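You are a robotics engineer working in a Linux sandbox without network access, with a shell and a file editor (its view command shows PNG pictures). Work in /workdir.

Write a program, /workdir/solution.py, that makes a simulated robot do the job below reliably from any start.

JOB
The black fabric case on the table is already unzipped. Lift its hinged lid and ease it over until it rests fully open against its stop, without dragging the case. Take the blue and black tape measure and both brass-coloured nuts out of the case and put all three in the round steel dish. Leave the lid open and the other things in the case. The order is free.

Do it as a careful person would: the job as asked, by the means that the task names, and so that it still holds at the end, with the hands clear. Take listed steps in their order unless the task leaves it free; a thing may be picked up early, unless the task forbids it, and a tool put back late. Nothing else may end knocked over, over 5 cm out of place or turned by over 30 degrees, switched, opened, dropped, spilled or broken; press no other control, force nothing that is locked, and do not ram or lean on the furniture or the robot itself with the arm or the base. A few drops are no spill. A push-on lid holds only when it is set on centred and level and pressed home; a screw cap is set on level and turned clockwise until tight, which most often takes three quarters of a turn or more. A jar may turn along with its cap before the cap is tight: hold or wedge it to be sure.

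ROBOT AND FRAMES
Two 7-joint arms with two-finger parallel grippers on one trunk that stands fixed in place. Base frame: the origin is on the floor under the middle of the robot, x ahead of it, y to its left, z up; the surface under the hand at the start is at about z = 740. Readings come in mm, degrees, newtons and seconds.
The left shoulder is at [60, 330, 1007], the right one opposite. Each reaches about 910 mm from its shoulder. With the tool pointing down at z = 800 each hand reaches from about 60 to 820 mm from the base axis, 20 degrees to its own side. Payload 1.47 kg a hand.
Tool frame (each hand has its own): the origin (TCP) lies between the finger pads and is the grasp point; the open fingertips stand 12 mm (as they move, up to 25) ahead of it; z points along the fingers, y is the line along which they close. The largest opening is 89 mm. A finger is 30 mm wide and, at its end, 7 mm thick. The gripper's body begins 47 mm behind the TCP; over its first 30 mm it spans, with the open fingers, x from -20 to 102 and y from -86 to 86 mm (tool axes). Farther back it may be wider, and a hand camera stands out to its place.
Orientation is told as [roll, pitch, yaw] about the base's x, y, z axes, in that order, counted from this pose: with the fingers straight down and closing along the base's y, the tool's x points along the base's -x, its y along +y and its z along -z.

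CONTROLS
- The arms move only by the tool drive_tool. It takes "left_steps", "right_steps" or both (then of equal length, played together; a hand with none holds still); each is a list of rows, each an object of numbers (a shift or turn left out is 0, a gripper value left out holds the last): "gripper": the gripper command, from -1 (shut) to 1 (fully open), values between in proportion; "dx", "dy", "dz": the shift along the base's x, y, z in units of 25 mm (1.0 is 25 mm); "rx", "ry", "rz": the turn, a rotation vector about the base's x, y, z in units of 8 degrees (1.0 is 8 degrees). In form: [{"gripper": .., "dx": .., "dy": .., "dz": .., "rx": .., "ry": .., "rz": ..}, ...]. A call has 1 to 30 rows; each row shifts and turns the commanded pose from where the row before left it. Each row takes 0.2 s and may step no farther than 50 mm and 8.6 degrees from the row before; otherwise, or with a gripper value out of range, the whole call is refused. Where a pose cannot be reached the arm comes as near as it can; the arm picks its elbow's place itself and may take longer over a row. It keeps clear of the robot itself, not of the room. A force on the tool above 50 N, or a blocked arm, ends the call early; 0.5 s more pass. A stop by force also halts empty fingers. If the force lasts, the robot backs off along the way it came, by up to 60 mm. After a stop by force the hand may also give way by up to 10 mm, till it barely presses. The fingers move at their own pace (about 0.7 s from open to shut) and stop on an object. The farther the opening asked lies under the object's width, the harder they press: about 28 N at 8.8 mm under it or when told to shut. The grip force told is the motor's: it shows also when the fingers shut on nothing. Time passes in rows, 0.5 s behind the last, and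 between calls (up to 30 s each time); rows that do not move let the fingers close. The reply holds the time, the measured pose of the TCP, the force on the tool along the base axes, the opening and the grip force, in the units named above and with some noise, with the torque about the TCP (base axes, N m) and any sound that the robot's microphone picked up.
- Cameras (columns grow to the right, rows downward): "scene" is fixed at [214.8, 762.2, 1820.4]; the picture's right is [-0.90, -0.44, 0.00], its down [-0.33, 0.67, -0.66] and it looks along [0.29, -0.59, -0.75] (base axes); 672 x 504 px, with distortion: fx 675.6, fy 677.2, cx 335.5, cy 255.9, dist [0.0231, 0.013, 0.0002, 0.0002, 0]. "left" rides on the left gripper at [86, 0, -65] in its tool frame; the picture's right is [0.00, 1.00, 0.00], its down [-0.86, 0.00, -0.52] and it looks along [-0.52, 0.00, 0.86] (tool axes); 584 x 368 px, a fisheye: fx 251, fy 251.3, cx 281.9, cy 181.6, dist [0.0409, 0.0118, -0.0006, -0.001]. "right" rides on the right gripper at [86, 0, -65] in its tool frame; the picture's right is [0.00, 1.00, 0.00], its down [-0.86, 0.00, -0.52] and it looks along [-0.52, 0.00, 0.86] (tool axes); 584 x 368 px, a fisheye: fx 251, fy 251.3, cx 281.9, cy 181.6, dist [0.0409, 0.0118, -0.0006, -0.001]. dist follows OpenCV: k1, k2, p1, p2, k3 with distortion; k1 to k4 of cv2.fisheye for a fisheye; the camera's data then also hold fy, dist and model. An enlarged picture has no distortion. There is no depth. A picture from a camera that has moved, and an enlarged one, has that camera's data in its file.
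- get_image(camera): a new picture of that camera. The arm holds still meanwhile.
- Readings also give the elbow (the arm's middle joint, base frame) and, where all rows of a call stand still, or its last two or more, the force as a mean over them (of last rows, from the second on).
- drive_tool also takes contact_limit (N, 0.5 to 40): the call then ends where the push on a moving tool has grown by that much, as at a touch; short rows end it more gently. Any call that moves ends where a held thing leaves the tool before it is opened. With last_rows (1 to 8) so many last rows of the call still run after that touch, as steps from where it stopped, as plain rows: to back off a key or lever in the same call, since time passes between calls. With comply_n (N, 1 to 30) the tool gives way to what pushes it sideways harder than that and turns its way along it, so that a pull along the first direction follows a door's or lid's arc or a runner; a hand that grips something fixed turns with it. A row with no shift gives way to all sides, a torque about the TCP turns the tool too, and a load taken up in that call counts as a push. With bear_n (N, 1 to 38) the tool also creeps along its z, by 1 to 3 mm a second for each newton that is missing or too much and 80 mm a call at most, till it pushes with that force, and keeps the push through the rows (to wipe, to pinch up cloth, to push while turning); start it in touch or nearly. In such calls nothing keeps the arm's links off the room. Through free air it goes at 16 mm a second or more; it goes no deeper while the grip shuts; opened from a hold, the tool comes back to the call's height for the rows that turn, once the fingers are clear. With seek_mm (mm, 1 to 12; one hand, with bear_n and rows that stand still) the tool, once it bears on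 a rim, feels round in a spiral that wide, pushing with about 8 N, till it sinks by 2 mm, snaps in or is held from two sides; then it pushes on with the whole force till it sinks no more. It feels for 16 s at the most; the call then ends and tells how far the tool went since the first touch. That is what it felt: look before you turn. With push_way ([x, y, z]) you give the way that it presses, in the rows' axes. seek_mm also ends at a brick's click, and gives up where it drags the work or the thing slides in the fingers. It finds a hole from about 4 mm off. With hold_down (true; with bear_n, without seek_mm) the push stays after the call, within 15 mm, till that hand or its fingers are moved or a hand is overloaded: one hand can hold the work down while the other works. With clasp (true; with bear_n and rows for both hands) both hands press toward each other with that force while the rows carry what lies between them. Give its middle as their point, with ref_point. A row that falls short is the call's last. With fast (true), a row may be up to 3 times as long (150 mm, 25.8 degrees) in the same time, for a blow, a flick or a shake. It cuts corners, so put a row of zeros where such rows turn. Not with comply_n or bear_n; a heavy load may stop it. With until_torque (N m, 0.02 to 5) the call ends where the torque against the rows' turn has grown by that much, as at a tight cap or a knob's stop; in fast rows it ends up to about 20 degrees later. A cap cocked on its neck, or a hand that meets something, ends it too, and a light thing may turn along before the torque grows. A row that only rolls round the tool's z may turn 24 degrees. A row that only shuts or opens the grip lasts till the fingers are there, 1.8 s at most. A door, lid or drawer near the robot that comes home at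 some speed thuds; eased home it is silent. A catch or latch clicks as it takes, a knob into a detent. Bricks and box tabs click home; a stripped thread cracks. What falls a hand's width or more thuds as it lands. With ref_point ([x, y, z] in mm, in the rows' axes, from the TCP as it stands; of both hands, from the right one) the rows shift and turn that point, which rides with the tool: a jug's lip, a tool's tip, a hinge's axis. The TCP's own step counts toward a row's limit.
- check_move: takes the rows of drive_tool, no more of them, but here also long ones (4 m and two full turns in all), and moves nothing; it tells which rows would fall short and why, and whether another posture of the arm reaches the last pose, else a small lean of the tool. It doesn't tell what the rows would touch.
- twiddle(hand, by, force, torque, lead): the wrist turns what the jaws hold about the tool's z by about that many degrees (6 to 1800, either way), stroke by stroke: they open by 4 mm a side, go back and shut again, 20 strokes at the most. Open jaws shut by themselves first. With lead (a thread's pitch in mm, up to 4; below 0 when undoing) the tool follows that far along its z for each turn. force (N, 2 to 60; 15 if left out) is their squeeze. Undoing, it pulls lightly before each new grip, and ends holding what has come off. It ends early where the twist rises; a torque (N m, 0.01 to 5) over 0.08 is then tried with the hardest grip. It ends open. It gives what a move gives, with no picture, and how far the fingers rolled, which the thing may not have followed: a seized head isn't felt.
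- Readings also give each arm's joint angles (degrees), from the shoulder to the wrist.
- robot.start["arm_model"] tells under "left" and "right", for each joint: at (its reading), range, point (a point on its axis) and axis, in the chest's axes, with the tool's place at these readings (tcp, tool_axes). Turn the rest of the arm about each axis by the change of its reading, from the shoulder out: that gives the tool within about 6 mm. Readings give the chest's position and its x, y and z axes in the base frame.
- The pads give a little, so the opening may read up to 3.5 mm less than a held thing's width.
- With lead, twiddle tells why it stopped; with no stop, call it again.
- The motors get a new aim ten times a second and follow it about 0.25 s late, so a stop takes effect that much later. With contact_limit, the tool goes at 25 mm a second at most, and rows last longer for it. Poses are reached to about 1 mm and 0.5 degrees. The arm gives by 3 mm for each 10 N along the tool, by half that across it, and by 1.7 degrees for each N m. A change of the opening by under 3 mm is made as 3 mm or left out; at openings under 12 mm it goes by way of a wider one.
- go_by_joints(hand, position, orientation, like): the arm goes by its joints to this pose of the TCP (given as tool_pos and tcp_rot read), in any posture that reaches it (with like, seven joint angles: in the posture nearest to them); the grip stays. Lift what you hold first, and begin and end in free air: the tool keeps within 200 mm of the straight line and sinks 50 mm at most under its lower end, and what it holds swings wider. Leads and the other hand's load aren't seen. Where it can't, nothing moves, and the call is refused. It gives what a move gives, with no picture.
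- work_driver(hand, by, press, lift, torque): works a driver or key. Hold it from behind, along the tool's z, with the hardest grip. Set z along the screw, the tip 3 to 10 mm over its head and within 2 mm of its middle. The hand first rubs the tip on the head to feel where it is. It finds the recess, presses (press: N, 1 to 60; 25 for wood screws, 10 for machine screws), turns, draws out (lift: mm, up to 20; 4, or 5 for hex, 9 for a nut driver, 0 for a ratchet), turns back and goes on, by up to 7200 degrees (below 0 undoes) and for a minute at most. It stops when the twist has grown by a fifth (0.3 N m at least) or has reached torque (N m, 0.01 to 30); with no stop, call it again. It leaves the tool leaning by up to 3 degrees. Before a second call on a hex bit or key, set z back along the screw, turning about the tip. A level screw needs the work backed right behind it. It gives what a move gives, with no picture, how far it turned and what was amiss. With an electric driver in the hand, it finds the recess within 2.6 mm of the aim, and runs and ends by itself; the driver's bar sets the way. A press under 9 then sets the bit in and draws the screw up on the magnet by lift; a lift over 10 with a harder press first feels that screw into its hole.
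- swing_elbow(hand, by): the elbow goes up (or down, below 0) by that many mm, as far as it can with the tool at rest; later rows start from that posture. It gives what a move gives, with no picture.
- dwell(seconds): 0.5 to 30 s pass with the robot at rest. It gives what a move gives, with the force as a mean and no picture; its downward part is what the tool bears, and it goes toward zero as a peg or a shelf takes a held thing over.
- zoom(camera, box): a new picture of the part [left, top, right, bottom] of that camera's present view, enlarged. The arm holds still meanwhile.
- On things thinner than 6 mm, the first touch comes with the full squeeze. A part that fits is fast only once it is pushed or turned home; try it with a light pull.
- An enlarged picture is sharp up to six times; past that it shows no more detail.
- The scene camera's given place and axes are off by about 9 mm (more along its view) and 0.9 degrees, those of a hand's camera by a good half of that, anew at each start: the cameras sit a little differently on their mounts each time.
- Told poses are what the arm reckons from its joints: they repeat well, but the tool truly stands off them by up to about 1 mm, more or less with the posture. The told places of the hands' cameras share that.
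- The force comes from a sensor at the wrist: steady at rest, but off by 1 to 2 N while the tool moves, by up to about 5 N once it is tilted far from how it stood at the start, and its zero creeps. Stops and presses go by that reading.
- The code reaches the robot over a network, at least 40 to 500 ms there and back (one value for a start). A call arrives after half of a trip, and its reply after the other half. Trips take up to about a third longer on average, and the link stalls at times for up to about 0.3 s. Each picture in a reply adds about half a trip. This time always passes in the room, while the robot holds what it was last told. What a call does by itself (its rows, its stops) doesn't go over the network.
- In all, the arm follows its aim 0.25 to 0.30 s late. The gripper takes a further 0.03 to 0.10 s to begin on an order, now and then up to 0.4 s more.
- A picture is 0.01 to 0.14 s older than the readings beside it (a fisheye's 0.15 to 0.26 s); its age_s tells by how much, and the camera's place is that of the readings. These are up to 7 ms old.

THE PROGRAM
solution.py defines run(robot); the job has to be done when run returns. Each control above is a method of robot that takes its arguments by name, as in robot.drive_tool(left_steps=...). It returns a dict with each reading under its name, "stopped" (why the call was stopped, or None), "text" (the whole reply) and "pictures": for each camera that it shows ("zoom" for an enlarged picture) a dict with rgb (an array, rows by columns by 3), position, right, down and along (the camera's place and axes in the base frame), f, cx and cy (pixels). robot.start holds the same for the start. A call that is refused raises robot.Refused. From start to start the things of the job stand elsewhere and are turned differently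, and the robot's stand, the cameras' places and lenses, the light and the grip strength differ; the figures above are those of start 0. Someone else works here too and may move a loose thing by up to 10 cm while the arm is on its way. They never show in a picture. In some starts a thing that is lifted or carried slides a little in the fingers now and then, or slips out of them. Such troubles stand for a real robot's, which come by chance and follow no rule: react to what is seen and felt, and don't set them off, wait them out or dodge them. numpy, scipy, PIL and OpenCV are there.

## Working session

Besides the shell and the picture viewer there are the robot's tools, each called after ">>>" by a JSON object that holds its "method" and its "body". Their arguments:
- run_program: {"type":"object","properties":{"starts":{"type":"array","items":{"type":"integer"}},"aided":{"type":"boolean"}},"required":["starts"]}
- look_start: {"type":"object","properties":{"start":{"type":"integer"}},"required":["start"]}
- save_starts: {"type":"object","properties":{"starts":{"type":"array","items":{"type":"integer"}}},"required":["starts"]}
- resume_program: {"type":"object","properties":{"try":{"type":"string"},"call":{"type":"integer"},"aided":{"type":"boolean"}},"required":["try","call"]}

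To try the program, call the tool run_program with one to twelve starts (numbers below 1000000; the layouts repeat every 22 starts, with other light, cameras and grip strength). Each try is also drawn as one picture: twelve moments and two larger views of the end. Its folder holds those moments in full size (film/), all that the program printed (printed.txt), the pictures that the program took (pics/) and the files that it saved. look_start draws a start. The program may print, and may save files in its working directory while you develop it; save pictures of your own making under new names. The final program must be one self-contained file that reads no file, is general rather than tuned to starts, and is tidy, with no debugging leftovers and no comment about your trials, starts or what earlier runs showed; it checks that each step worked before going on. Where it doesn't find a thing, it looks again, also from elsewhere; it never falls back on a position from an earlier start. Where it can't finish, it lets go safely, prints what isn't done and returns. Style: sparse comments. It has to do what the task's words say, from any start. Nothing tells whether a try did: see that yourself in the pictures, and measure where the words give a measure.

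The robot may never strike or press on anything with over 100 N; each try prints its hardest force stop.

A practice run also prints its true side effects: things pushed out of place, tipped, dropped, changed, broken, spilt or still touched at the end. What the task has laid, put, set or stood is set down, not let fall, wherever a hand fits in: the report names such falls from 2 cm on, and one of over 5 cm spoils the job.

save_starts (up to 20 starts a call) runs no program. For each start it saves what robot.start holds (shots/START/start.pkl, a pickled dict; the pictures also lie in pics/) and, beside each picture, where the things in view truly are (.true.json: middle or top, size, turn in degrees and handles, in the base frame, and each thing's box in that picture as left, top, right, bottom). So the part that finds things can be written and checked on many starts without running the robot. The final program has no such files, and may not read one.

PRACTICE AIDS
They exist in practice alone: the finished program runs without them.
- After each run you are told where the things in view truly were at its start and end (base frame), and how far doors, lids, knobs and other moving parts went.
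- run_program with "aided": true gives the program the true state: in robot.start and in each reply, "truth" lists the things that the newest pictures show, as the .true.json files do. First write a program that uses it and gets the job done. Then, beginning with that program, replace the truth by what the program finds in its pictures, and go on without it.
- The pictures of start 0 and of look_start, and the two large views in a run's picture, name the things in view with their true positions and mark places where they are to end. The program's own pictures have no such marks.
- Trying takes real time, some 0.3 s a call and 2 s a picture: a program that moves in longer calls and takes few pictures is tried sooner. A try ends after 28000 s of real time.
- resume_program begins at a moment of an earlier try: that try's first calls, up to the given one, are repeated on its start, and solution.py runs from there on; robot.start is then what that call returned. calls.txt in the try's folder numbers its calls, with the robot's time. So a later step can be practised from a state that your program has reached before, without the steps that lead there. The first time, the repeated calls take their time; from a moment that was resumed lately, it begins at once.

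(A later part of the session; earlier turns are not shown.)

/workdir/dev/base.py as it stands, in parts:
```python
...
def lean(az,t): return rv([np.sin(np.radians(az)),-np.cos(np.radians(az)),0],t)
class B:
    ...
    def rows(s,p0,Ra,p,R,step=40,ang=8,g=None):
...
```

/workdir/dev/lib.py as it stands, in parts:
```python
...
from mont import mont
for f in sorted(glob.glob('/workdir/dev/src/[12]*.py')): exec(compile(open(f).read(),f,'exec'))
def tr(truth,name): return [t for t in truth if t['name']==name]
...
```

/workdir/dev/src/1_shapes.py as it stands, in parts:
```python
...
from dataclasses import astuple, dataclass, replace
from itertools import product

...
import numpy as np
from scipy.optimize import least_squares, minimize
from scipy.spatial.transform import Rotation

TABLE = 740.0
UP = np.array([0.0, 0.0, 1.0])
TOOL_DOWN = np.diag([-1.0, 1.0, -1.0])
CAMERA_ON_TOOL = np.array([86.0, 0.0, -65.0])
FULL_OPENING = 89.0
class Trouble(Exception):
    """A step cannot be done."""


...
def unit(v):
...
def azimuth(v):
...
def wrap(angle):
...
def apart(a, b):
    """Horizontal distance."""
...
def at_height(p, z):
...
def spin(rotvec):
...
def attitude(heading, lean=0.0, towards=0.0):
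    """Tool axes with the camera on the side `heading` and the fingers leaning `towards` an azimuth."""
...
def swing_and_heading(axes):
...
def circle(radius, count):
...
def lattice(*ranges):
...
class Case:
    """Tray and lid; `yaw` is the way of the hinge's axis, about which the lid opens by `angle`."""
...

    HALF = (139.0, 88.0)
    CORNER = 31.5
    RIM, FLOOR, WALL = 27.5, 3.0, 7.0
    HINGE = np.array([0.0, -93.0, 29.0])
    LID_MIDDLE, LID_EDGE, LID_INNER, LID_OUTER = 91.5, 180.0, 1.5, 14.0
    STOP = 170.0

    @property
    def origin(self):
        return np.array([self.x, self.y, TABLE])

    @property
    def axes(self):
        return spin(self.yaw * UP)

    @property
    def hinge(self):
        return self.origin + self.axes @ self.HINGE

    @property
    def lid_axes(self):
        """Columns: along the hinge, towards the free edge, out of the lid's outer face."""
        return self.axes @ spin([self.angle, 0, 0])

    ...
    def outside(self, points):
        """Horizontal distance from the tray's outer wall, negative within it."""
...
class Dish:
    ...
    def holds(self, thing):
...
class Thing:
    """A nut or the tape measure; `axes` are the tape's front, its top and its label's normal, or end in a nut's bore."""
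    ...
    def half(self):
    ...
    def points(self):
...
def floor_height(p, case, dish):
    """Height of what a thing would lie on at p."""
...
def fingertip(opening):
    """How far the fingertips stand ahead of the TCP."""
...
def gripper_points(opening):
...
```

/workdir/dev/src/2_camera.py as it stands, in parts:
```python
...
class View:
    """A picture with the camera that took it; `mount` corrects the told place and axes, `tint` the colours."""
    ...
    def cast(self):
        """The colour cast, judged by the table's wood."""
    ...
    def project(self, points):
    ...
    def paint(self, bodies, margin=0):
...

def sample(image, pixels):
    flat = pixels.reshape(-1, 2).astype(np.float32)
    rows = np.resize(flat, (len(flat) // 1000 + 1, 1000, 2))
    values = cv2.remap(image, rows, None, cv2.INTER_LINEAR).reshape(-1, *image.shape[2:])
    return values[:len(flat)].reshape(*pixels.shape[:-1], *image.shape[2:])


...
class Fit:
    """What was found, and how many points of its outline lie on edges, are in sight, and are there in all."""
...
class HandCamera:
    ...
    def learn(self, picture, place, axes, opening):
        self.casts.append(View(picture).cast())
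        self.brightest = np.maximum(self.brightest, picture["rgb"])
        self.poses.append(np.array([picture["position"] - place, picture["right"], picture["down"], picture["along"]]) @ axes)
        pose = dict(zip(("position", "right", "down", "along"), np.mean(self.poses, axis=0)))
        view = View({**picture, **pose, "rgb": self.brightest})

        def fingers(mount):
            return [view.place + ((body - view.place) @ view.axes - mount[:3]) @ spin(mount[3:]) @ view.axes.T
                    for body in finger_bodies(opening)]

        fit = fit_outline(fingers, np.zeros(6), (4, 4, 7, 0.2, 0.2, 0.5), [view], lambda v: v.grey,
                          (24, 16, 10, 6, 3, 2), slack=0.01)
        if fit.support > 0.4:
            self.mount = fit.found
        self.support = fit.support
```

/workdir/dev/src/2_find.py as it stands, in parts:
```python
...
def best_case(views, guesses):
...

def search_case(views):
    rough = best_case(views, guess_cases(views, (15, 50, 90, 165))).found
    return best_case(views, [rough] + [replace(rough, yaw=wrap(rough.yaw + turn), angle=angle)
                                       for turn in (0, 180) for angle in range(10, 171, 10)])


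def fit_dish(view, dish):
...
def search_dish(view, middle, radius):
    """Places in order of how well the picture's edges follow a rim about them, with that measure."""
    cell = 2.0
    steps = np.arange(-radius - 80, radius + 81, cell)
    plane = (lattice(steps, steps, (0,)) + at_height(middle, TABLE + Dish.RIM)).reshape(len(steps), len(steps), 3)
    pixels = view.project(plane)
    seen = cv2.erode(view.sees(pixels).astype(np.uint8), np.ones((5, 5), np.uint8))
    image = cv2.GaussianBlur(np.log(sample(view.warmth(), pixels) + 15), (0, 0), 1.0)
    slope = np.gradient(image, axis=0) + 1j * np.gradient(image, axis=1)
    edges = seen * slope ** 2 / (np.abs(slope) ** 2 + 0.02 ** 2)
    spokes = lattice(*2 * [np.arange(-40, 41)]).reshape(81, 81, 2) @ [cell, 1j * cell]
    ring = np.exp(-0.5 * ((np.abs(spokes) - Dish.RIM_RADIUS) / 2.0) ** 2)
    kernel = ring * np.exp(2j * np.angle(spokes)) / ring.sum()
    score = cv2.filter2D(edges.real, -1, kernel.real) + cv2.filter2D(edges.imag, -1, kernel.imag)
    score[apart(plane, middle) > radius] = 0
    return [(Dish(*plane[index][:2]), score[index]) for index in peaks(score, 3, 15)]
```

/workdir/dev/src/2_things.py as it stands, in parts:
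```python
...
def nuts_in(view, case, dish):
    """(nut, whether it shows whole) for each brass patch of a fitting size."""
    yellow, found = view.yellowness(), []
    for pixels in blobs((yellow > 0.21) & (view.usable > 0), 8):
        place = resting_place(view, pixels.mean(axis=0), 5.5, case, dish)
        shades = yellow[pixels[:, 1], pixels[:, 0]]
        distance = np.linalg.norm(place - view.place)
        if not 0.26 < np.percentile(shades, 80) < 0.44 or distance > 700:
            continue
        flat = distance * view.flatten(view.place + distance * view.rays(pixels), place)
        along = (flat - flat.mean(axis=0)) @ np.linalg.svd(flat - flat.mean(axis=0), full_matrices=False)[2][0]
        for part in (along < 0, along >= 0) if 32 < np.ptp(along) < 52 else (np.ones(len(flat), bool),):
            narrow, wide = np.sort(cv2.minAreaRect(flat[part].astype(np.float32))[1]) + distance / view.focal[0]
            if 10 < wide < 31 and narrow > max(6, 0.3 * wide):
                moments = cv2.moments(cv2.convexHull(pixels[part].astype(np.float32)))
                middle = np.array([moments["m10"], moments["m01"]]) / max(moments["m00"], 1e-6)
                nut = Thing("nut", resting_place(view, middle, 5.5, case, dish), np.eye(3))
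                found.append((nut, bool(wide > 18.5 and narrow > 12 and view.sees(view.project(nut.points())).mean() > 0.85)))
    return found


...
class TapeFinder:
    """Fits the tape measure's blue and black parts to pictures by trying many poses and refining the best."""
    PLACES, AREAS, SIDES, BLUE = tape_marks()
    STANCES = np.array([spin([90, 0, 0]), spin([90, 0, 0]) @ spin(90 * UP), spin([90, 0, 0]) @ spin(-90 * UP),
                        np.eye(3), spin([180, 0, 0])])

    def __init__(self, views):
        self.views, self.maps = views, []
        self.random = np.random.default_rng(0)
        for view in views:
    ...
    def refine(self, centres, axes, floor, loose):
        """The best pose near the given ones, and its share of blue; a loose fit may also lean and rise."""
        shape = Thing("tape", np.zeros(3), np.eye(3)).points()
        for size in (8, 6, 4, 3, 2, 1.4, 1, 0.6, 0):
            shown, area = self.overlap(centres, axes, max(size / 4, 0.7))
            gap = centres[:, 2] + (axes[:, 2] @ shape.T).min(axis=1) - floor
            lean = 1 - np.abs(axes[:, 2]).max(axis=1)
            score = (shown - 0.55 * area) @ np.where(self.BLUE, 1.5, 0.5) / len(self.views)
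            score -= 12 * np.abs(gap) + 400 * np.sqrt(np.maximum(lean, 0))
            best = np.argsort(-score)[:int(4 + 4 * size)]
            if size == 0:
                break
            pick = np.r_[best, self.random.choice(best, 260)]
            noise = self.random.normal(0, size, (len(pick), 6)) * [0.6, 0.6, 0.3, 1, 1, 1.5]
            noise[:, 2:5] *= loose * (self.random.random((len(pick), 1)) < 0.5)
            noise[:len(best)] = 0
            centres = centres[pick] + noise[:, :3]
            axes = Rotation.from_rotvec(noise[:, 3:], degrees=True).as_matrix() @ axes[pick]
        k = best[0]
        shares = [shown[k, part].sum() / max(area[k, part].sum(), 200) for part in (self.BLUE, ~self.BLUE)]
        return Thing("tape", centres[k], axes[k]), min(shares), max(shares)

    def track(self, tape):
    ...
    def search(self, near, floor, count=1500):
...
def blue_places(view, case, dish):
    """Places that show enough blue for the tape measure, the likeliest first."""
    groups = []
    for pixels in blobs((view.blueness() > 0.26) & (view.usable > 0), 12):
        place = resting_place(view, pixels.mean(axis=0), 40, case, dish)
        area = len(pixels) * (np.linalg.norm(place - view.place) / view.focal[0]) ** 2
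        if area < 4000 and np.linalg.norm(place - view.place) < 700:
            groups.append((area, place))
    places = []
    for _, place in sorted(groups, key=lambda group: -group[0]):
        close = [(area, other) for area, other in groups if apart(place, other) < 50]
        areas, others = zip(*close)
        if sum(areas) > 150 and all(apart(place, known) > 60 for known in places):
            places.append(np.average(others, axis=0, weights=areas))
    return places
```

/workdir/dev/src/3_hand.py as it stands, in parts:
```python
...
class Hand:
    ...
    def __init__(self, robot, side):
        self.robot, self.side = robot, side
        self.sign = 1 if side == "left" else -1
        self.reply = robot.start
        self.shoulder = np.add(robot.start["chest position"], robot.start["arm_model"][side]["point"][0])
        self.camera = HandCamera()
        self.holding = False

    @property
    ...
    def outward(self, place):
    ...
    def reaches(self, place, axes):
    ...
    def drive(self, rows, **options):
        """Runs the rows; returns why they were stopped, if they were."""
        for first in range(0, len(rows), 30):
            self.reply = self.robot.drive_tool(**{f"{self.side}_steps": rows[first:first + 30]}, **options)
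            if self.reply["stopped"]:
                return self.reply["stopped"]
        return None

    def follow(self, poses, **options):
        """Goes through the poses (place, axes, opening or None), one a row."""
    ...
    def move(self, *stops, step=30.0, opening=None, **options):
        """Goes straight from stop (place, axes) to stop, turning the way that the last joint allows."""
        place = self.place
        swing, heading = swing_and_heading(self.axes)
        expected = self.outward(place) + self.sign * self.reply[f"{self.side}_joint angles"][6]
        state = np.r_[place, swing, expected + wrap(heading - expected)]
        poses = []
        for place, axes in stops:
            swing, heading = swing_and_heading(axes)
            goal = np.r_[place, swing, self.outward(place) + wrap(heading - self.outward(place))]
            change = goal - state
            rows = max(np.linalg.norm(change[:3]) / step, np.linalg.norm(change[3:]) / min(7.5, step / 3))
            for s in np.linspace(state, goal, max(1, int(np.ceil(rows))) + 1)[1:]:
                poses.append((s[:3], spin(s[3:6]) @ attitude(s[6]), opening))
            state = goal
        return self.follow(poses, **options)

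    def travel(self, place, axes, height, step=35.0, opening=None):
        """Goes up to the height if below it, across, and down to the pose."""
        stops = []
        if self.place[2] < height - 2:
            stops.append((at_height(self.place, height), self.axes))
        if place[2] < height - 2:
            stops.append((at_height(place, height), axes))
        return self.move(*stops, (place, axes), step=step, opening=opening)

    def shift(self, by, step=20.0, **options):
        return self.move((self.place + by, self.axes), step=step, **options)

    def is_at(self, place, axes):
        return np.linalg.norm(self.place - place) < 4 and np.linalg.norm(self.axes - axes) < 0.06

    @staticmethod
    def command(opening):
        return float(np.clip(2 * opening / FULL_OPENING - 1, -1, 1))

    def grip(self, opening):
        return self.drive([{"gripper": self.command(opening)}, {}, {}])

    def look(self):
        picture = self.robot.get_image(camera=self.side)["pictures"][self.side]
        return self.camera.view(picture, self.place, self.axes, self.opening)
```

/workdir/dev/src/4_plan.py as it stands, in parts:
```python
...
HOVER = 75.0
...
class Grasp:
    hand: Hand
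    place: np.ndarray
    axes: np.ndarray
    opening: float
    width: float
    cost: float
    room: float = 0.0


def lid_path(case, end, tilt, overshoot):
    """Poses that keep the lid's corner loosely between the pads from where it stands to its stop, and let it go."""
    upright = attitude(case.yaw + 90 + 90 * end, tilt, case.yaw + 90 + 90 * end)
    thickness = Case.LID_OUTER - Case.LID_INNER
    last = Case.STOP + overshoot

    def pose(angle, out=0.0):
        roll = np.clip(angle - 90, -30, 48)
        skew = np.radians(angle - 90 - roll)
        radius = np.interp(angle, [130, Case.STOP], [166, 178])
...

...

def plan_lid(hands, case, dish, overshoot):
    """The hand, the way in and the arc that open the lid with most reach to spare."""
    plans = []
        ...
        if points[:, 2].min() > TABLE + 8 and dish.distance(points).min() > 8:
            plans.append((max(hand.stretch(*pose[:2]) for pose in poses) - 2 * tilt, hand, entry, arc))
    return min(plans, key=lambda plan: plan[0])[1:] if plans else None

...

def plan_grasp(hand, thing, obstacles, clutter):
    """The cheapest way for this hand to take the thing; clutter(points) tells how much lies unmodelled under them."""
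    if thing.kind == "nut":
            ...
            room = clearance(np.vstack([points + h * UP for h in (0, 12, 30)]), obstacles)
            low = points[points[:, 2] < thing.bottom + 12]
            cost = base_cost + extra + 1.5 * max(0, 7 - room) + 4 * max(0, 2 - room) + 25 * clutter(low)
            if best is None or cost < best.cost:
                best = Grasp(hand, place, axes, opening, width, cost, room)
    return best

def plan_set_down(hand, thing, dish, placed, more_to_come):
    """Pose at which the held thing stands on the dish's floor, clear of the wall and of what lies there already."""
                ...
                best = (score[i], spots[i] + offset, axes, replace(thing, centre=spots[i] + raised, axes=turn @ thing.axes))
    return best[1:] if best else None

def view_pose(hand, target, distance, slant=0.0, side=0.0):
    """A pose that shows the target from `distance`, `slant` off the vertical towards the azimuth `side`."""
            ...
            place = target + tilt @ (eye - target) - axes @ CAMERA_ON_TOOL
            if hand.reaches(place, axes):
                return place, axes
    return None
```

View /workdir/dev/v.png

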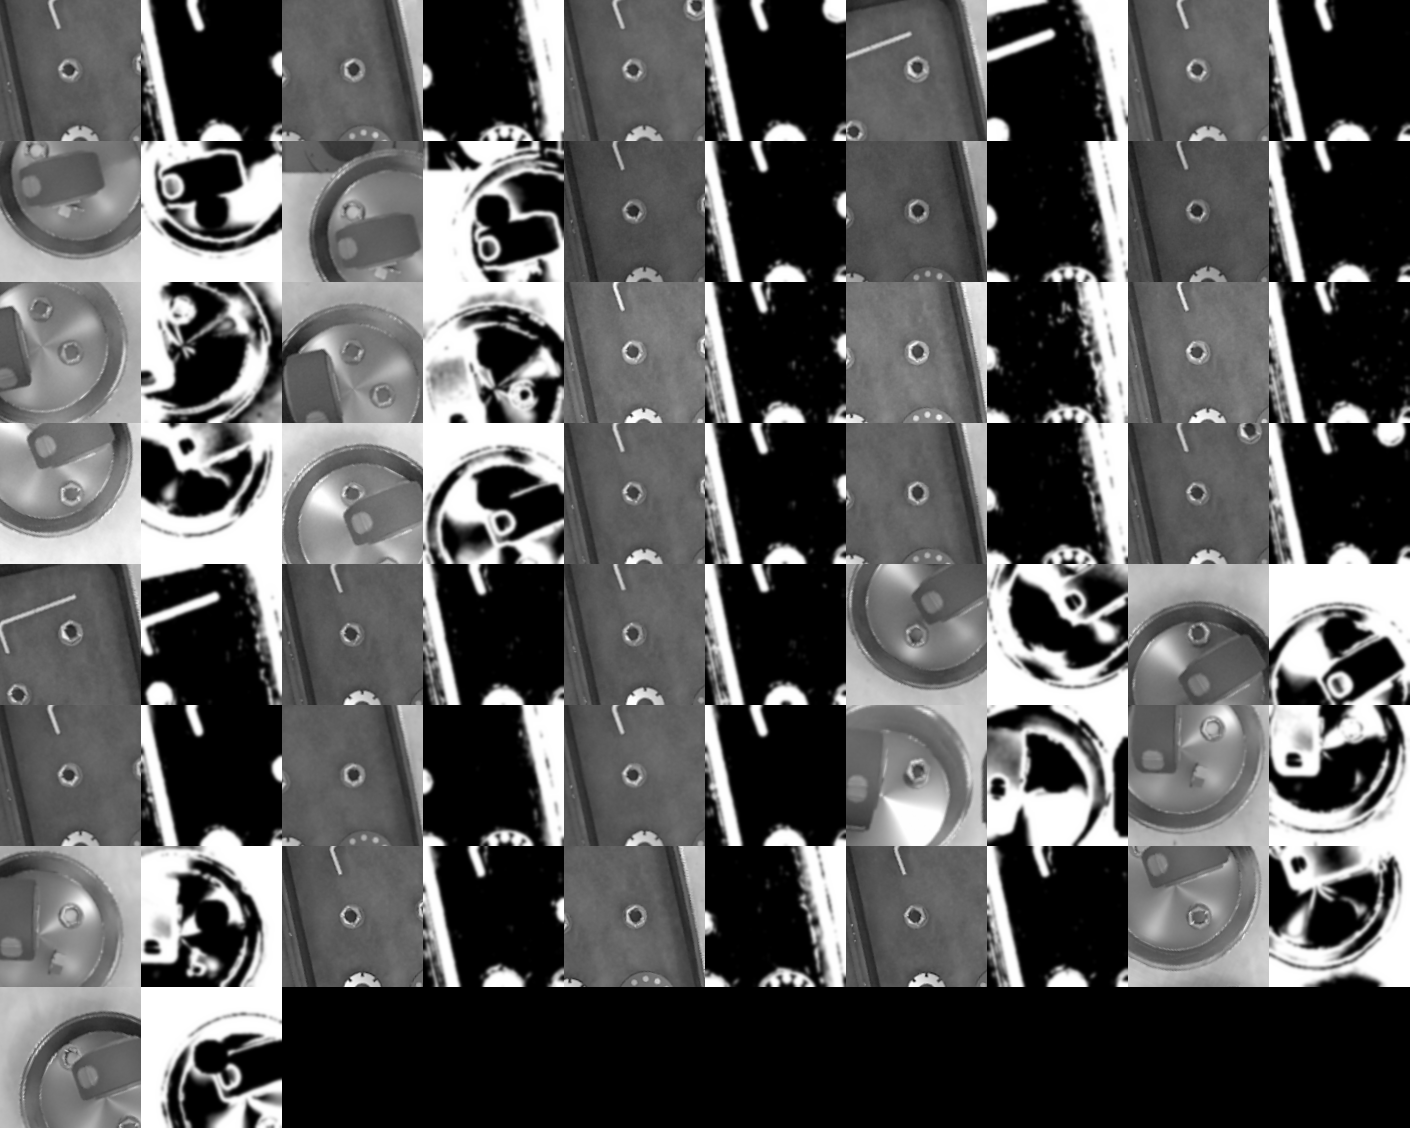

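```bash
cd /workdir/dev; python3 - <<'E'
import re
def sub(f,a,b,n=1):
    s=open(f).read(); assert s.count(a)>=1,(f,a); open(f,'w').write(s.replace(a,b) if n==0 else s.replace(a,b,n))
sub('src/1_shapes.py','from scipy.optimize import least_squares, minimize\n','')
sub('src/2_camera.py','''
        self.support = fit.support''','')
sub('src/2_camera.py','''def sample(image, pixels):''','''def ground_plan(middle, reach, cell):
    """A square grid of places about the middle, at its height."""
    steps = np.arange(-reach, reach + cell / 2, cell)
    return (middle + lattice(steps, steps, (0,))).reshape(len(steps), len(steps), 3)


def sample(image, pixels):''')
sub('src/2_find.py','''    steps = np.arange(-radius - 80, radius + 81, cell)
    plane = (lattice(steps, steps, (0,)) + at_height(middle, TABLE + Dish.RIM)).reshape(len(steps), len(steps), 3)
''','''    plane = ground_plan(at_height(middle, TABLE + Dish.RIM), radius + 80, cell)
''')
sub('src/2_find.py','''def search_case(views):''','''def track_case(view, case, angles=()):
    shifts = [np.zeros(3)] + list(circle(28, 4) @ case.axes.T)
    return best_case([view], [replace(case, x=case.x + dx, y=case.y + dy, angle=angle)
                              for (dx, dy, _), angle in product(shifts, angles or [case.angle])])


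def search_case(views):''')
sub('src/2_things.py','''        """The best pose near the given ones, and its share of blue; a loose fit may also lean and rise."""''',
'''        """The best pose near the given ones and how well its colours match; a loose fit may also lean."""''')
sub('src/2_things.py','''        return Thing("tape", centres[k], axes[k]), min(shares), max(shares)''',
'''        return Thing("tape", centres[k] - gap[k] * UP, axes[k]), min(shares)''')
sub('src/2_things.py',"distance > 700:","distance > 2.8 * view.focal[0]:")
sub('src/2_things.py',"np.linalg.norm(place - view.place) < 700:","np.linalg.norm(place - view.place) < 2.8 * view.focal[0]:")
open('src/2_things.py','a').write('''

def clutter_around(view, thing):
    """A function that tells what share of some places is taken by other things than bare floor."""
    reach = 80
    plane = ground_plan(at_height(thing.centre, thing.bottom + 3), reach, 1.0)
    pixels = view.project(plane)
    others = cv2.erode(sample(view.usable & (1 - view.paint([thing.points()])), pixels), np.ones((9, 9), np.uint8))
    image = cv2.GaussianBlur(np.log(sample(view.grey, pixels) + 20), (0, 0), 1.0)
    near = image[(others > 0) & (apart(plane, thing.centre) < thing.half[0] + 35)]
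    odd = np.maximum(np.hypot(*np.gradient(image)) / 0.045, np.abs(image - np.median(np.r_[near, 4.0])) / 0.35)
    taken = cv2.GaussianBlur(np.clip(2 * odd - 1.5, 0, 1) * others, (0, 0), 1.5).astype(np.float32)
    return lambda places: sample(taken, (places - thing.centre)[:, 1::-1] + reach).mean()
''')
sub('src/4_plan.py','''    width: float
    cost: float
    room: float = 0.0
''','''    cost: float
    cluttered: bool
''')
sub('src/4_plan.py','''    hand: Hand
    place''','''    place''')
sub('src/4_plan.py','''def plan_grasp(hand, thing, obstacles, clutter):
    """The cheapest way for this hand to take the thing; clutter(points) tells how much lies unmodelled under them."""''',
'''def plan_grasp(hand, thing, obstacles, clutter, failed):
    """The cheapest way for this hand to take the thing, shunning the closing lines of failed grasps."""''')
sub('src/4_plan.py','''            low = points[points[:, 2] < thing.bottom + 12]
            cost = base_cost + extra + 1.5 * max(0, 7 - room) + 4 * max(0, 2 - room) + 25 * clutter(low)
            if best is None or cost < best.cost:
                best = Grasp(hand, place, axes, opening, width, cost, room)
''','''            swept = lattice(range(-16, 17, 4), np.linspace(-1, 1, 15) * (opening / 2 + 8), (fingertip(opening),))
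            swept = place + swept @ axes.T
            taken = clutter(swept) if swept[:, 2].min() < thing.bottom + 12 else 0.0
            cost = base_cost + extra + 1.5 * max(0, 7 - room) + 4 * max(0, 2 - room) + 22 * np.sqrt(taken)
            cost += 8 * sum(abs(grasp.axes[:, 1] @ axes[:, 1]) > 0.93 for grasp in failed)
            if best is None or cost < best.cost:
                best = Grasp(place, axes, opening, cost, taken > 0.03)
''')
sub('src/4_plan.py','def lid_path(case, end, tilt, overshoot):','def lid_path(case, end, tilt):')
sub('src/4_plan.py','last = Case.STOP + overshoot','last = Case.STOP + 2')
sub('src/4_plan.py','def plan_lid(hands, case, dish, overshoot):','def plan_lid(hands, case, dish):')
sub('src/4_plan.py','lid_path(case, end, tilt, overshoot)','lid_path(case, end, tilt)')
sub('src/4_plan.py','''    return min(plans, key=lambda plan: plan[0])[1:] if plans else None''','''    if not plans:
        raise Trouble("no hand reaches the lid")
    return min(plans, key=lambda plan: plan[0])[1:]''')
sub('src/4_plan.py','''    return best[1:] if best else None''','''    if not best:
        raise Trouble("the hand does not reach into the dish")
    return best[1:]''')

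sub('src/3_hand.py','''        self.holding = False
''','''        self.parked = False
        self.load = None
''')
sub('src/3_hand.py','''    @property
    def force(self):
        return np.array(self.reply[f"{self.side}_contact_force"], float)
''','''    @property
    def joints(self):
        return self.reply[f"{self.side}_joint angles"]

    @property
    def held(self):
        """The load, which is kept in tool axes, in the base frame."""
        return replace(self.load, centre=self.place + self.axes @ self.load.centre, axes=self.axes @ self.load.axes)
''')
sub('src/3_hand.py','''self.reply[f"{self.side}_joint angles"][6]''','self.joints[6]')
sub('src/3_hand.py','''        for first in range(0, len(rows), 30):
            self.reply = self.robot.drive_tool(**{f"{self.side}_steps": rows[first:first + 30]}, **options)
            if self.reply["stopped"]:''','''        self.parked = False
        for first in range(0, len(rows), 30):
            self.reply = self.robot.drive_tool(**{f"{self.side}_steps": rows[first:first + 30]}, **options)
            if self.load and self.opening < 0.6 * self.load.half[2]:
                lost, self.load = self.load, None
                raise Slip(lost.kind)
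            if self.reply["stopped"]:''')
s=open('src/3_hand.py').read()
s=s[:s.index('    def travel(')]+'''    def shift(self, by, step=20.0, **options):
        return self.move((self.place + by, self.axes), step=step, **options)

    def travel(self, place, axes, height, step=35.0, opening=None):
        """Goes up to the height if below it, across, and down to the pose."""
        for _ in range(2):
            stops = [(place, axes)]
            if apart(self.place, place) > 15 or np.linalg.norm(self.axes - axes) > 0.3:
                if self.place[2] < height - 2:
                    self.move((at_height(self.place, height), self.axes), step=step)
                if place[2] < height - 2:
                    stops.insert(0, (at_height(place, height), axes))
            if self.move(*stops, step=step, opening=opening):
                raise Trouble(f"the {self.side} hand met something on its way")
            if np.linalg.norm(self.place - place) < 5 and np.linalg.norm(self.axes - axes) < 0.08:
                return
        raise Trouble(f"the {self.side} hand did not get to its place")

    def lower(self, place, axes):
        """Goes down until it touches; returns how far above the place that was, or None for no touch."""
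        touched = (self.move((place + 3 * UP, axes), step=4, contact_limit=4)
                   or self.shift(-10 * UP, step=0.8, contact_limit=2.5))
        return self.place[2] - place[2] if touched else None

    def park(self, height):
        place = at_height(self.shoulder + [270, 140 * self.sign, 0], TABLE + 320)
        self.travel(place, attitude(self.outward(place)), height, opening=FULL_OPENING)
        if self.joints[5] < 0:
            unflipped = self.robot.start[f"{self.side}_joint angles"][:6] + [0.0]
            self.reply = self.robot.go_by_joints(hand=self.side, position=self.place.tolist(),
                                                 orientation=self.reply[f"{self.side}_tcp_rot"], like=unflipped)
        self.parked = True

    @staticmethod
    def command(opening):
        return float(np.clip(2 * opening / FULL_OPENING - 1, -1, 1))

    def grip(self, opening):
        self.drive([{"gripper": self.command(opening)}, {}, {}])

    def take(self, thing):
        self.load = replace(thing, centre=(thing.centre - self.place) @ self.axes * [1, 0, 1], axes=self.axes.T @ thing.axes)

    def let_go(self):
        self.load = None
        self.grip(self.opening + 10)
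        self.shift(85 * UP, step=15)

    def look(self):
        self.drive([{}])
        picture = self.robot.get_image(camera=self.side)["pictures"][self.side]
        view = self.camera.view(picture, self.place, self.axes, self.opening)
        if self.load:
            view.usable &= 1 - view.paint([self.held.points()], 10)
        return view
'''
open('src/3_hand.py','w').write(s)
sub('src/1_shapes.py','''    """A step cannot be done."""
''','''    """A step has not worked."""


class Slip(Trouble):
    """The held thing has left the fingers."""

    def __init__(self, kind):
        super().__init__(f"the {kind} slipped out of the fingers")
        self.kind = kind
''')
E
cat > src/5_job.py <<'E'
# ---------------------------------------------------------------- the job

class Job:
    WANTED = {"tape": 1, "nut": 2}
    WIDTHS = {"tape": (27, 80), "nut": (8, 27)}

    def __init__(self, robot):
        self.robot = robot
        self.hands = [Hand(robot, side) for side in ("left", "right")]
        self.hand = None
        self.case = self.dish = None
        self.lid_open = False
        self.placed = []
        self.failed_grasps = []
        self.taken_from = None

    # ------------------------------------------------------------ going and looking

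    @property
    def safe_height(self):
        return TABLE + (140 if self.lid_open else 260)

    def go(self, hand, place, axes, opening=FULL_OPENING):
        for other in self.hands:
            if other is not hand and not other.parked:
                other.park(self.safe_height)
        self.hand = hand
        hand.travel(place, axes, self.safe_height, opening=opening)

    def hands_for(self, target):
        return sorted(self.hands, key=lambda hand: apart(hand.shoulder, target) - 60 * (hand is self.hand))

    def looks(self, target, distance, slanted=True, hands=None):
        """Yields a view of the target from above, then views from all sides."""
        for slant, side in [(0, 0)] + slanted * [(28, side) for side in (90, 270, 180, 0)]:
            for hand in hands or self.hands_for(target):
                pose = view_pose(hand, target, distance, slant, hand.outward(target) + side)
                if pose:
                    self.go(hand, *pose)
                    yield hand.look()
                    break

    def scene(self):
        picture = self.robot.get_image(camera="scene")["pictures"]["scene"]
        return View(picture, tint=View(picture).cast())

    def table_looks(self, near):
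        """Yields views that together cover the table within reach, the nearest first."""
        for target in sorted(lattice((400, 700), (-450, -150, 150, 450), (TABLE,)), key=lambda p: apart(p, near)):
            yield from self.looks(target, 380, slanted=False)

    def first_views(self):
        pictures = self.robot.start["pictures"]
        return [View(pictures["scene"])] + [hand.camera.view(pictures[hand.side], hand.place, hand.axes, hand.opening)
                                            for hand in self.hands]

    # ------------------------------------------------------------ the case and the dish

    def find_case(self, views):
        elsewhere = self.table_looks(WORK_AREA)
        for _ in range(4):
            rough = search_case(views).found
            for close in islice(self.looks(rough.origin, 400), 3):
                views = views + [close]
                fit = track_case(close, search_case(views).found)
                if fit.support > 0.74:
                    self.case = fit.found
                    return
            views = [self.scene(), *islice(elsewhere, 2)]
        raise Trouble("the case was not found")

    def case_stands_still(self, view):
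        """Corrects the case's place by the view; false if it is not about where it was."""
        fit = track_case(view, self.case)
        if fit.support < 0.6:
            return False
        before, self.case = self.case, replace(fit.found, angle=Case.STOP) if self.lid_open else fit.found
        return apart(before.origin, self.case.origin) < 10

    def check_lid(self):
        self.lid_open = False
        for view in self.looks(self.case.hinge, 380, slanted=False):
            fit = track_case(view, self.case, range(20, 171, 30))
            if fit.support > 0.7:
                self.case = fit.found
                break
        else:
            self.find_case([self.scene()])
        self.lid_open = self.case.angle > Case.STOP - 6

    def track_dish(self, view, radius=130):
        """Corrects the places of the dish and of what lies in it; false if the view does not show it."""
        for dish, score in search_dish(view, self.dish.origin, radius):
            fit = fit_dish(view, dish)
            if score > 0.45 and fit.support > 0.5:
                self.placed = [replace(t, centre=t.centre + fit.found.origin - self.dish.origin) for t in self.placed]
                self.dish = fit.found
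                return True
        return False

    def find_dish(self, views):
        elsewhere = self.table_looks(WORK_AREA)
        while views:
            guesses = [guess for view in views for guess in search_dish(view, WORK_AREA, 650) if guess[1] > 0.35]
            for self.dish, _ in sorted(guesses, key=lambda guess: -guess[1])[:3]:
                if any(self.track_dish(view, 70) for view in islice(self.looks(self.dish.origin, 330), 2)):
                    return
            views = list(islice(elsewhere, 2))
        raise Trouble("the dish was not found")

    # ------------------------------------------------------------ the lid

    def open_lid(self):
        for _ in range(4):
            try:
                self.swing_lid()
            except Trouble as trouble:
                print(trouble)
            self.check_lid()
            if self.lid_open:
                return
        raise Trouble("the lid did not open")

    def swing_lid(self):
        hand = plan_lid(self.hands, self.case, self.dish)[0]
        for view in self.looks(self.case.origin, 400, slanted=False, hands=[hand]):
            self.case_stands_still(view)
        _, entry, _ = plan_lid([hand], self.case, self.dish)
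        self.go(hand, *entry[0])
        if not self.case_stands_still(hand.look()):
            raise Trouble("the case is not where it was")
        _, entry, _ = plan_lid([hand], self.case, self.dish)
        hand.travel(*entry[0][:2], self.safe_height)
        if hand.follow(entry, contact_limit=6) or not self.case_stands_still(hand.look()):
            hand.move(entry[0][:2], step=8)
            raise Trouble("the fingers did not get around the lid")
        _, _, arc = plan_lid([hand], self.case, self.dish)
        stopped = hand.follow(arc, contact_limit=8)
        if stopped:
            along = self.case.axes[:, 0]
            hand.shift(45 * unit(np.cross(along, np.cross(hand.place - self.case.hinge, along))), step=3)
        hand.shift(110 * UP)
        hand.park(self.safe_height)

    # ------------------------------------------------------------ finding the things

    def things_in(self, view, kind, wanted):
        """The things of a kind that the view shows at places that are wanted(place), the clearest first."""
        if kind == "nut":
            nuts = sorted(nuts_in(view, self.case, self.dish), key=lambda seen: not seen[1])
            return [nut for nut, _ in nuts if wanted(nut.centre)]
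        fits = (TapeFinder([view]).search(place, floor_height(place, self.case, self.dish))
                for place in blue_places(view, self.case, self.dish) if wanted(place))
        return [tape for tape, match in islice(fits, 3) if match > 0.6]

    def in_dish(self, place):
        return apart(place, self.dish.origin) < Dish.RIM_RADIUS

    def count(self, kind):
        return sum(thing.kind == kind for thing in self.placed)

    def missing(self):
        return [kind for kind, number in self.WANTED.items() if self.count(kind) < number]

    def take_stock(self, arriving=None):
        """Looks into the dish, from more sides while it shows less than it should hold."""
        expected = {kind: self.count(kind) + (kind == arriving) for kind in self.WANTED}
        if not any(self.track_dish(view) for view in islice(self.looks(self.dish.origin, 280), 2)):
            self.find_dish([self.scene()])
        self.placed = []
        for view in self.looks(self.dish.origin, 230):
            self.track_dish(view)
            for kind, number in expected.items():
                for thing in self.things_in(view, kind, self.in_dish) if self.count(kind) < number else ():
                    known = any(t.kind == kind and apart(t.centre, thing.centre) < 18 for t in self.placed)
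                    if self.count(kind) < number and self.dish.holds(thing) and not known:
                        self.placed.append(thing)
            if len(self.placed) == sum(expected.values()):
                return

    def find(self, kind):
        """A thing of this kind outside the dish, with a close view of it."""
        view = next(self.looks(self.case.origin, 270))
        if not self.case_stands_still(view):
            self.check_lid()
            view = next(self.looks(self.case.origin, 270))
        for thing in self.things_in(view, kind, lambda place: self.case.outside(place) < 0):
            return thing, view
        refuted = []

        def worth_a_look(place):
            return (not self.in_dish(place) and all(apart(place, other) > 30 for other in refuted)
                    and min(apart(place, hand.shoulder) for hand in self.hands) < 850)

        for far in chain([view, self.scene()], self.table_looks(self.case.origin), self.looks(self.case.origin, 270)):
            if kind == "nut":
                places = [nut.centre for nut in self.things_in(far, kind, worth_a_look)]
            else:
                places = blue_places(far, self.case, self.dish)
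            for place in filter(worth_a_look, places):
                for close in islice(self.looks(at_height(place, TABLE), 250), 2):
                    for thing in self.things_in(close, kind, lambda p: apart(p, place) < 70 and not self.in_dish(p)):
                        return thing, close
                refuted.append(place)
        return None

    # ------------------------------------------------------------ moving the things

    def recognise(self, view, thing, within):
        """The thing as the view shows it, if it has stayed in its place."""
        if thing.kind == "tape":
            seen = [tape for tape, match in [TapeFinder([view]).track(thing)] if match > 0.6]
        else:
            seen = [nut for nut, _ in nuts_in(view, self.case, self.dish)]
        seen = min(seen, key=lambda other: apart(other.centre, thing.centre), default=None)
        if not seen or apart(seen.centre, thing.centre) > within:
            raise Trouble(f"the {thing.kind} is not where it was")
        return seen

    def choose_grasp(self, thing, view):
        others = [other for kind in self.WANTED for other in self.things_in(
            view, kind, lambda p: 15 + 30 * (kind == thing.kind == "tape") < apart(p, thing.centre) < 200)]
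        clutter = clutter_around(view, thing)
        for hand in self.hands_for((thing.centre + self.dish.origin) / 2):
            grasp = plan_grasp(hand, thing, [self.case, self.dish] + others, clutter, self.failed_grasps)
            if grasp:
                return hand, grasp
        raise Trouble(f"no hand reaches the {thing.kind}")

    def pick_up(self, thing, view):
        hand, grasp = self.choose_grasp(thing, view)
        self.go(hand, grasp.place + HOVER * UP, grasp.axes, grasp.opening)
        try:
            for height, within in ((25 if thing.kind == "nut" else 50, 14), (None, 7)):
                seen = self.recognise(hand.look(), thing, within)
                turn = spin(wrap(azimuth(seen.axes[:, 2]) - azimuth(thing.axes[:, 2])) * UP * thing.on_edge)
                grasp.place = at_height(seen.centre, thing.centre[2]) + turn @ (grasp.place - thing.centre)
                grasp.axes, thing = turn @ grasp.axes, replace(seen, centre=at_height(seen.centre, thing.centre[2]))
                if height and hand.move((grasp.place + height * UP, grasp.axes), step=12):
                    raise Trouble("the fingers met something")
            self.close_on(hand, thing, grasp)
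        except Trouble:
            hand.move((at_height(hand.place, grasp.place[2] + HOVER), hand.axes), step=12)
            raise
        self.failed_grasps, self.taken_from = [], (hand.place, hand.axes)
        hand.shift(15 * UP, step=5)

    def close_on(self, hand, thing, grasp):
        self.failed_grasps.append(grasp)
        if thing.kind == "nut":
            touch = hand.lower(grasp.place, grasp.axes)
            if touch is None or touch > 4:
                raise Trouble("the fingers did not get down beside the nut")
            hand.shift((6.5 if grasp.cluttered and touch < 0.5 else 2.5) * UP, step=2)
        elif hand.move((grasp.place, grasp.axes), step=4, contact_limit=4) and hand.place[2] > grasp.place[2] + 8:
            hand.shift(3 * UP, step=3)
            raise Trouble("the fingers did not get down beside the tape")
        self.recognise(hand.look(), thing, 9)
        hand.grip(0)
        least, most = self.WIDTHS[thing.kind]
        if not least < hand.opening < most:
            hand.grip(grasp.opening)
            raise Trouble(f"the fingers did not close on the {thing.kind}")
        hand.take(thing)

    def carrying_height(self, hand):
        """The tool's height at which its load clears the table's things and what stands in the dish."""
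        top = max([TABLE + 56] + [thing.points()[:, 2].max() for thing in self.placed])
        lowest = min(hand.held.bottom, (hand.place + gripper_points(hand.opening) @ hand.axes.T)[:, 2].min())
        return top + 14 + hand.place[2] - lowest

    def look_over_dish(self, hand):
        """With the load in hand; true if the dish and its contents are as they were."""
        view, before = hand.look(), [self.dish.origin] + [thing.centre for thing in self.placed]
        if not self.track_dish(view):
            hand.shift(120 * UP)
            view = hand.look()
            if not self.track_dish(view, 250):
                raise Trouble("the dish is not where it was")
        for k, thing in enumerate(self.placed):
            seen = self.things_in(view, thing.kind, self.in_dish)
            self.placed[k] = min(seen, key=lambda other: apart(other.centre, thing.centre), default=thing)
        return apart(before, [self.dish.origin] + [thing.centre for thing in self.placed]).max() < 12

    def set_down(self, hand):
        def plan():
            more_to_come = len(self.placed) + 1 < sum(self.WANTED.values())
            return plan_set_down(hand, hand.held, self.dish, self.placed, more_to_come)

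        for attempt in range(6):
            height = self.carrying_height(hand)
            place, axes, _ = plan()
            hand.travel(at_height(place, height), axes, height, step=22)
            if not self.look_over_dish(hand):
                continue
            place, axes, _ = plan()
            hand.travel(at_height(place, height), axes, height, step=15)
            touch = hand.lower(place, axes)
            if touch is not None and touch < 8 + 3 * attempt:
                hand.let_go()
                return
            hand.move((at_height(hand.place, height), hand.axes), step=12)
        raise Trouble(f"the {hand.load.kind} found no room in the dish")

    def put_back(self, hand):
        place, axes = self.taken_from
        height = self.carrying_height(hand)
        hand.travel(at_height(place, height), axes, height, step=22)
        hand.lower(place, axes)
        hand.let_go()

    def move_to_dish(self, thing, view):
        try:
            self.pick_up(thing, view)
            try:
                self.set_down(self.hand)
            finally:
                if self.hand.load:
                    self.put_back(self.hand)
        except Slip as slip:
            print(slip)
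            self.robot.dwell(seconds=3)
        except Trouble as trouble:
            print(trouble)
            return
        self.take_stock(thing.kind)

    def fill_dish(self):
        for _ in range(14):
            found = next(filter(None, map(self.find, self.missing())), None)
            if not found:
                return
            self.move_to_dish(*found)

    # ------------------------------------------------------------ the whole

    def work(self):
        views = self.first_views()
        self.find_dish(views)
        self.find_case(views)
        self.lid_open = self.case.angle > Case.STOP - 6
        for _ in range(2):
            if not self.lid_open:
                self.open_lid()
            self.fill_dish()
            self.check_lid()
            self.take_stock()
            if self.lid_open and not self.missing():
                return

    def withdraw(self):
        for hand in self.hands:
            if hand.load:
                hand.lower(hand.place - (hand.held.bottom - TABLE) * UP, hand.axes)
                hand.let_go()
            if not hand.parked:
                hand.park(self.safe_height)

    def report(self):
        undone = [] if self.lid_open else ["the lid is not open"]
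        undone += [f"{number - self.count(kind)} x {kind} not in the dish"
                   for kind, number in self.WANTED.items() if self.count(kind) < number]
        print("Not done: " + "; ".join(undone) if undone else "Done: the lid is open and all three things are in the dish.")


def run(robot):
    job = Job(robot)
    for stage in (job.work, job.withdraw):
        try:
            stage()
        except (Trouble, robot.Refused) as trouble:
            print(trouble)
    job.report()
E
sed -i 's/^from itertools import product/from itertools import chain, islice, product/; s/^TOOL_DOWN = /WORK_AREA = np.array([550.0, 0.0, TABLE])\nTOOL_DOWN = /' src/1_shapes.py
cat > rec.py <<'E'


import pickle, sys, traceback, time
class Rec:
    def __init__(s, robot):
        s._r=robot; s.start=robot.start; s.Refused=robot.Refused; s.last={}; s.n=0; s.known=[]; s.log=open('log.txt','w',buffering=1)
        s.last={'left':robot.start,'right':robot.start}
        pickle.dump(robot.start,open('start.pkl','wb'))
    def tag(s):
        names=[f.name for f in traceback.extract_stack() if hasattr(Job,f.name) and f.name not in('work','looks','go','fill_dish','move_to_dish','__init__')]
        return '-'.join(names[-2:])
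    def note(s,r,h):
        s.last[h]=r
        print(f"[{s.tag()}] t{r['t']} {h} {r[h+'_tool_pos']} {r[h+'_tcp_rot']} F{r[h+'_contact_force']} w{r[h+'_gripper_width']} q{[r[h+'_joint angles'][i] for i in (3,5,6)]}", *[l.replace('the force on the tool changed by as much as was asked; the commanded pose now lies on the row\'s line, as far along as the tool got','TOUCH') for l in r['text'].split('\n') if not l.startswith(('t:','left','right','chest'))],file=s.log)
        return r
    def drive_tool(s,**k):
        h='left' if 'left_steps' in k else 'right'; r=s._r.drive_tool(**k)
        if k[h+'_steps']==[{}] and not r['stopped']: s.last[h]=r; return r
        return s.note(r,h)
    def go_by_joints(s,**k): return s.note(s._r.go_by_joints(**k),k['hand'])
    def dwell(s,**k): return s._r.dwell(**k)
    def get_image(s,camera):
        r=s._r.get_image(camera=camera); truth=r.get('truth') or []; s.n+=1; tag=s.tag()
        print('  PIC',s.n,camera,tag,file=s.log)
        for t in truth:
            if t['name'] in ('axle nut','tape measure','parts dish','zip case','kit hex key','spoke key','magnet disc'):
                key=(t['name'],*t['centre'])
                if not any(k[0]==key[0] and np.linalg.norm(np.subtract(k[1:],key[1:]))<2.5 for k in s.known):
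                    s.known.append(key); print('    TRUTH',t['name'],t['centre'],t['yaw'],t['tilt'],t['foot_top_z'],file=s.log)
        state=s.last.get(camera,s.start)
        pickle.dump(dict(pic=r['pictures'][camera],cam=camera,tag=tag,truth=truth,state={k:v for k,v in state.items() if k not in('pictures','truth')}),open(f'p{s.n:02d}_{tag}.pkl','wb'))
        return r
def _brief(v):
    if isinstance(v,Thing): return f"{v.kind}{v.centre.round(1).tolist()}"+(f" n{azimuth(v.axes[:,2]):.0f} z{v.axes[2].round(2).tolist()}" if v.kind=='tape' else '')
    if isinstance(v,Grasp): return f"Grasp({v.place.round(1).tolist()} swing{np.round(swing_and_heading(v.axes)[0]).tolist()} head{swing_and_heading(v.axes)[1]:.0f} o{v.opening} c{v.cost:.1f} {v.cluttered})"
    if isinstance(v,Fit): return f"Fit({np.round(astuple(v.found),1).tolist()} s{v.support:.2f})"
    if isinstance(v,(Case,Dish)): return str(np.round(astuple(v),1).tolist())
    if isinstance(v,(list,tuple)): return '['+', '.join(map(_brief,v))+']'
    if isinstance(v,np.ndarray): return str(v.round(1).tolist()) if v.size<4 else '..'
    if isinstance(v,float): return f'{v:.2f}'
    return str(v) if isinstance(v,(bool,int,str,type(None),np.bool_)) else type(v).__name__
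_run=run
def run(robot):
    rec=Rec(robot); g=globals(); _print=print
    def traced(f,name,extra=None):
        def w(*a,**k):
            t=time.process_time(); r=f(*a,**k); _print('    ',name,_brief(r),_brief(extra(a[0])) if extra else '',f'{time.process_time()-t:.1f}s',file=rec.log); return r
        return w
    for n in ('search_case','track_case','search_dish','fit_dish','plan_grasp','plan_set_down','nuts_in'): g[n]=traced(g[n],n)
    TapeFinder.refine=traced(TapeFinder.refine,'tape'); Hand.lower=traced(Hand.lower,'lower')
    Job.take_stock=traced(Job.take_stock,'stock',lambda j:j.placed)
    def both(*a,**k):
        _print(*a,**k)
        if not k: _print('SAY',*a,file=rec.log)
    g['print']=both
    _run(rec)
E
cat > build.sh <<'E'
#!/bin/bash
cd /workdir/dev
python3 - "$@" <<'P'
import sys
parts=[open(f'src/{n}.py').read().strip('\n') for n in ('1_shapes','2_camera','2_find','2_things','3_hand','4_plan','5_job')]
s='\n\n\n'.join(parts)+'\n'
for extra in sys.argv[1:]: s+=open(extra).read()
open('../solution.py','w').write(s); compile(s,'solution.py','exec'); print(len(s.split('\n')),'lines')
P
E
chmod +x build.sh; ./build.sh rec.py; python3 -m pyflakes ../solution.py 2>&1 | head
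```

```text
1466 lines
python3.13: No module named pyflakes
```

```bash
cd /workdir/dev; cat > ed.py <<'E'
def sub(f,a,b,n=1):
    f='/workdir/dev/src/'+f+'.py' if '/' not in f else f
    s=open(f).read(); assert s.count(a)>=1,(f,a); open(f,'w').write(s.replace(a,b) if n==0 else s.replace(a,b,n))
def between(f,a,b,new):
    f='/workdir/dev/src/'+f+'.py'; s=open(f).read(); i=s.index(a); j=s.index(b,i+1) if b else len(s); open(f,'w').write(s[:i]+new+s[j:])
E
python3 - <<'E'
from ed import *
sub('4_plan','"""The hand, the way in and the arc that open the lid with most reach to spare."""','"""The hand, the lid\'s corner and the tilt that open the lid with most reach to spare."""')
sub('4_plan','- 2 * tilt, hand, entry, arc))','- 2 * tilt, hand, end, tilt))')
sub('4_plan','''            if hand.reaches(place, axes):
                return place, axes''','''            if hand.reaches(place, axes) and (place + gripper_points(FULL_OPENING) @ axes.T)[:, 2].min() > TABLE + 100:
                return place, axes''')
between('5_job','    def hands_for(','    def scene(','''    def looks(self, target, distance, slanted=True, hands=None):
        """Yields a view of the target from above, then views from all sides."""
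        hands = hands or sorted(self.hands, key=lambda hand: apart(hand.shoulder, target) + 250 * hand.parked)
        for slant, side in [(0, 0)] + slanted * [(28, side) for side in (90, 270, 180, 0)]:
            for hand in hands:
                pose = view_pose(hand, target, distance, slant, hand.outward(target) + side)
                if not pose:
                    continue
                try:
                    self.go(hand, *pose)
                except Trouble as trouble:
                    print(trouble)
                    continue
                yield hand.look()
                break

    def look_at(self, target, distance, hands=None):
        for view in self.looks(target, distance, hands=hands):
            return view
        raise Trouble("no hand can look there")

    def hands_for(self, place):
        """The hands in the order of their fitness to carry something from there to the dish."""
        return sorted(self.hands, key=lambda hand: apart([place, self.dish.origin], hand.shoulder).max())

''')
between('5_job','    def check_lid(','    def track_dish(','''    def check_lid(self):
        view = self.look_at(self.case.hinge, 380, self.hands_for(self.case.origin))
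        fit = track_case(view, self.case, range(20, 171, 30))
        if fit.support > 0.7:
            self.case = fit.found
        else:
            self.lid_open = False
            self.find_case([view, self.scene()])
        self.lid_open = self.case.angle > Case.STOP - 6

''')
between('5_job','    def swing_lid(','    # ----','''    def swing_lid(self):
        hand = plan_lid(self.hands, self.case, self.dish)[0]
        self.case_stands_still(self.look_at(self.case.origin, 400, [hand]))
        hand, end, tilt = plan_lid([hand], self.case, self.dish)
        self.go(hand, *lid_path(self.case, end, tilt)[0][0])
        if not self.case_stands_still(hand.look()):
            raise Trouble("the case is not where it was")
        entry, _ = lid_path(self.case, end, tilt)
        hand.travel(*entry[0][:2], self.safe_height)
        if hand.follow(entry, contact_limit=6) or not self.case_stands_still(hand.look()):
            hand.move(entry[0][:2], step=8)
            raise Trouble("the fingers did not get around the lid")
        _, arc = lid_path(self.case, end, tilt)
        if hand.follow(arc, contact_limit=8):
            along = self.case.axes[:, 0]
            hand.shift(45 * unit(np.cross(along, np.cross(hand.place - self.case.hinge, along))), step=3)
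        hand.shift(110 * UP)
        hand.park(self.safe_height)

''')
between('5_job','    def take_stock(','        refuted = []','''    def take_stock(self, arriving=None):
        """Looks into the dish, from more sides while it shows less than it should hold."""
        expected = {kind: self.count(kind) + (kind == arriving) for kind in self.WANTED}
        self.placed = []
        for view in self.looks(self.dish.origin, 270):
            if not self.track_dish(view):
                self.find_dish([view, self.scene()])
                view = self.look_at(self.dish.origin, 270)
            for kind, number in expected.items():
                for thing in self.things_in(view, kind, self.in_dish) if self.count(kind) < number else ():
                    known = any(t.kind == kind and apart(t.centre, thing.centre) < 18 for t in self.placed)
                    if self.count(kind) < number and self.dish.holds(thing) and not known:
                        self.placed.append(thing)
            if len(self.placed) == sum(expected.values()):
                return

    def find(self, kind):
        """A thing of this kind outside the dish, with a close view of it."""
        view = self.look_at(self.case.origin, 270, self.hands_for(self.case.origin))
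        if not self.case_stands_still(view):
            self.check_lid()
            view = self.look_at(self.case.origin, 270)
        for thing in self.things_in(view, kind, lambda place: self.case.outside(place) < 0):
            return thing, view
''')
sub('5_job','self.hands_for((thing.centre + self.dish.origin) / 2)','self.hands_for(thing.centre)')
sub('5_job','self.looks(at_height(place, TABLE), 250)','self.looks(at_height(place, TABLE), 260)')
E
./build.sh rec.py
```

```text
1475 lines
```

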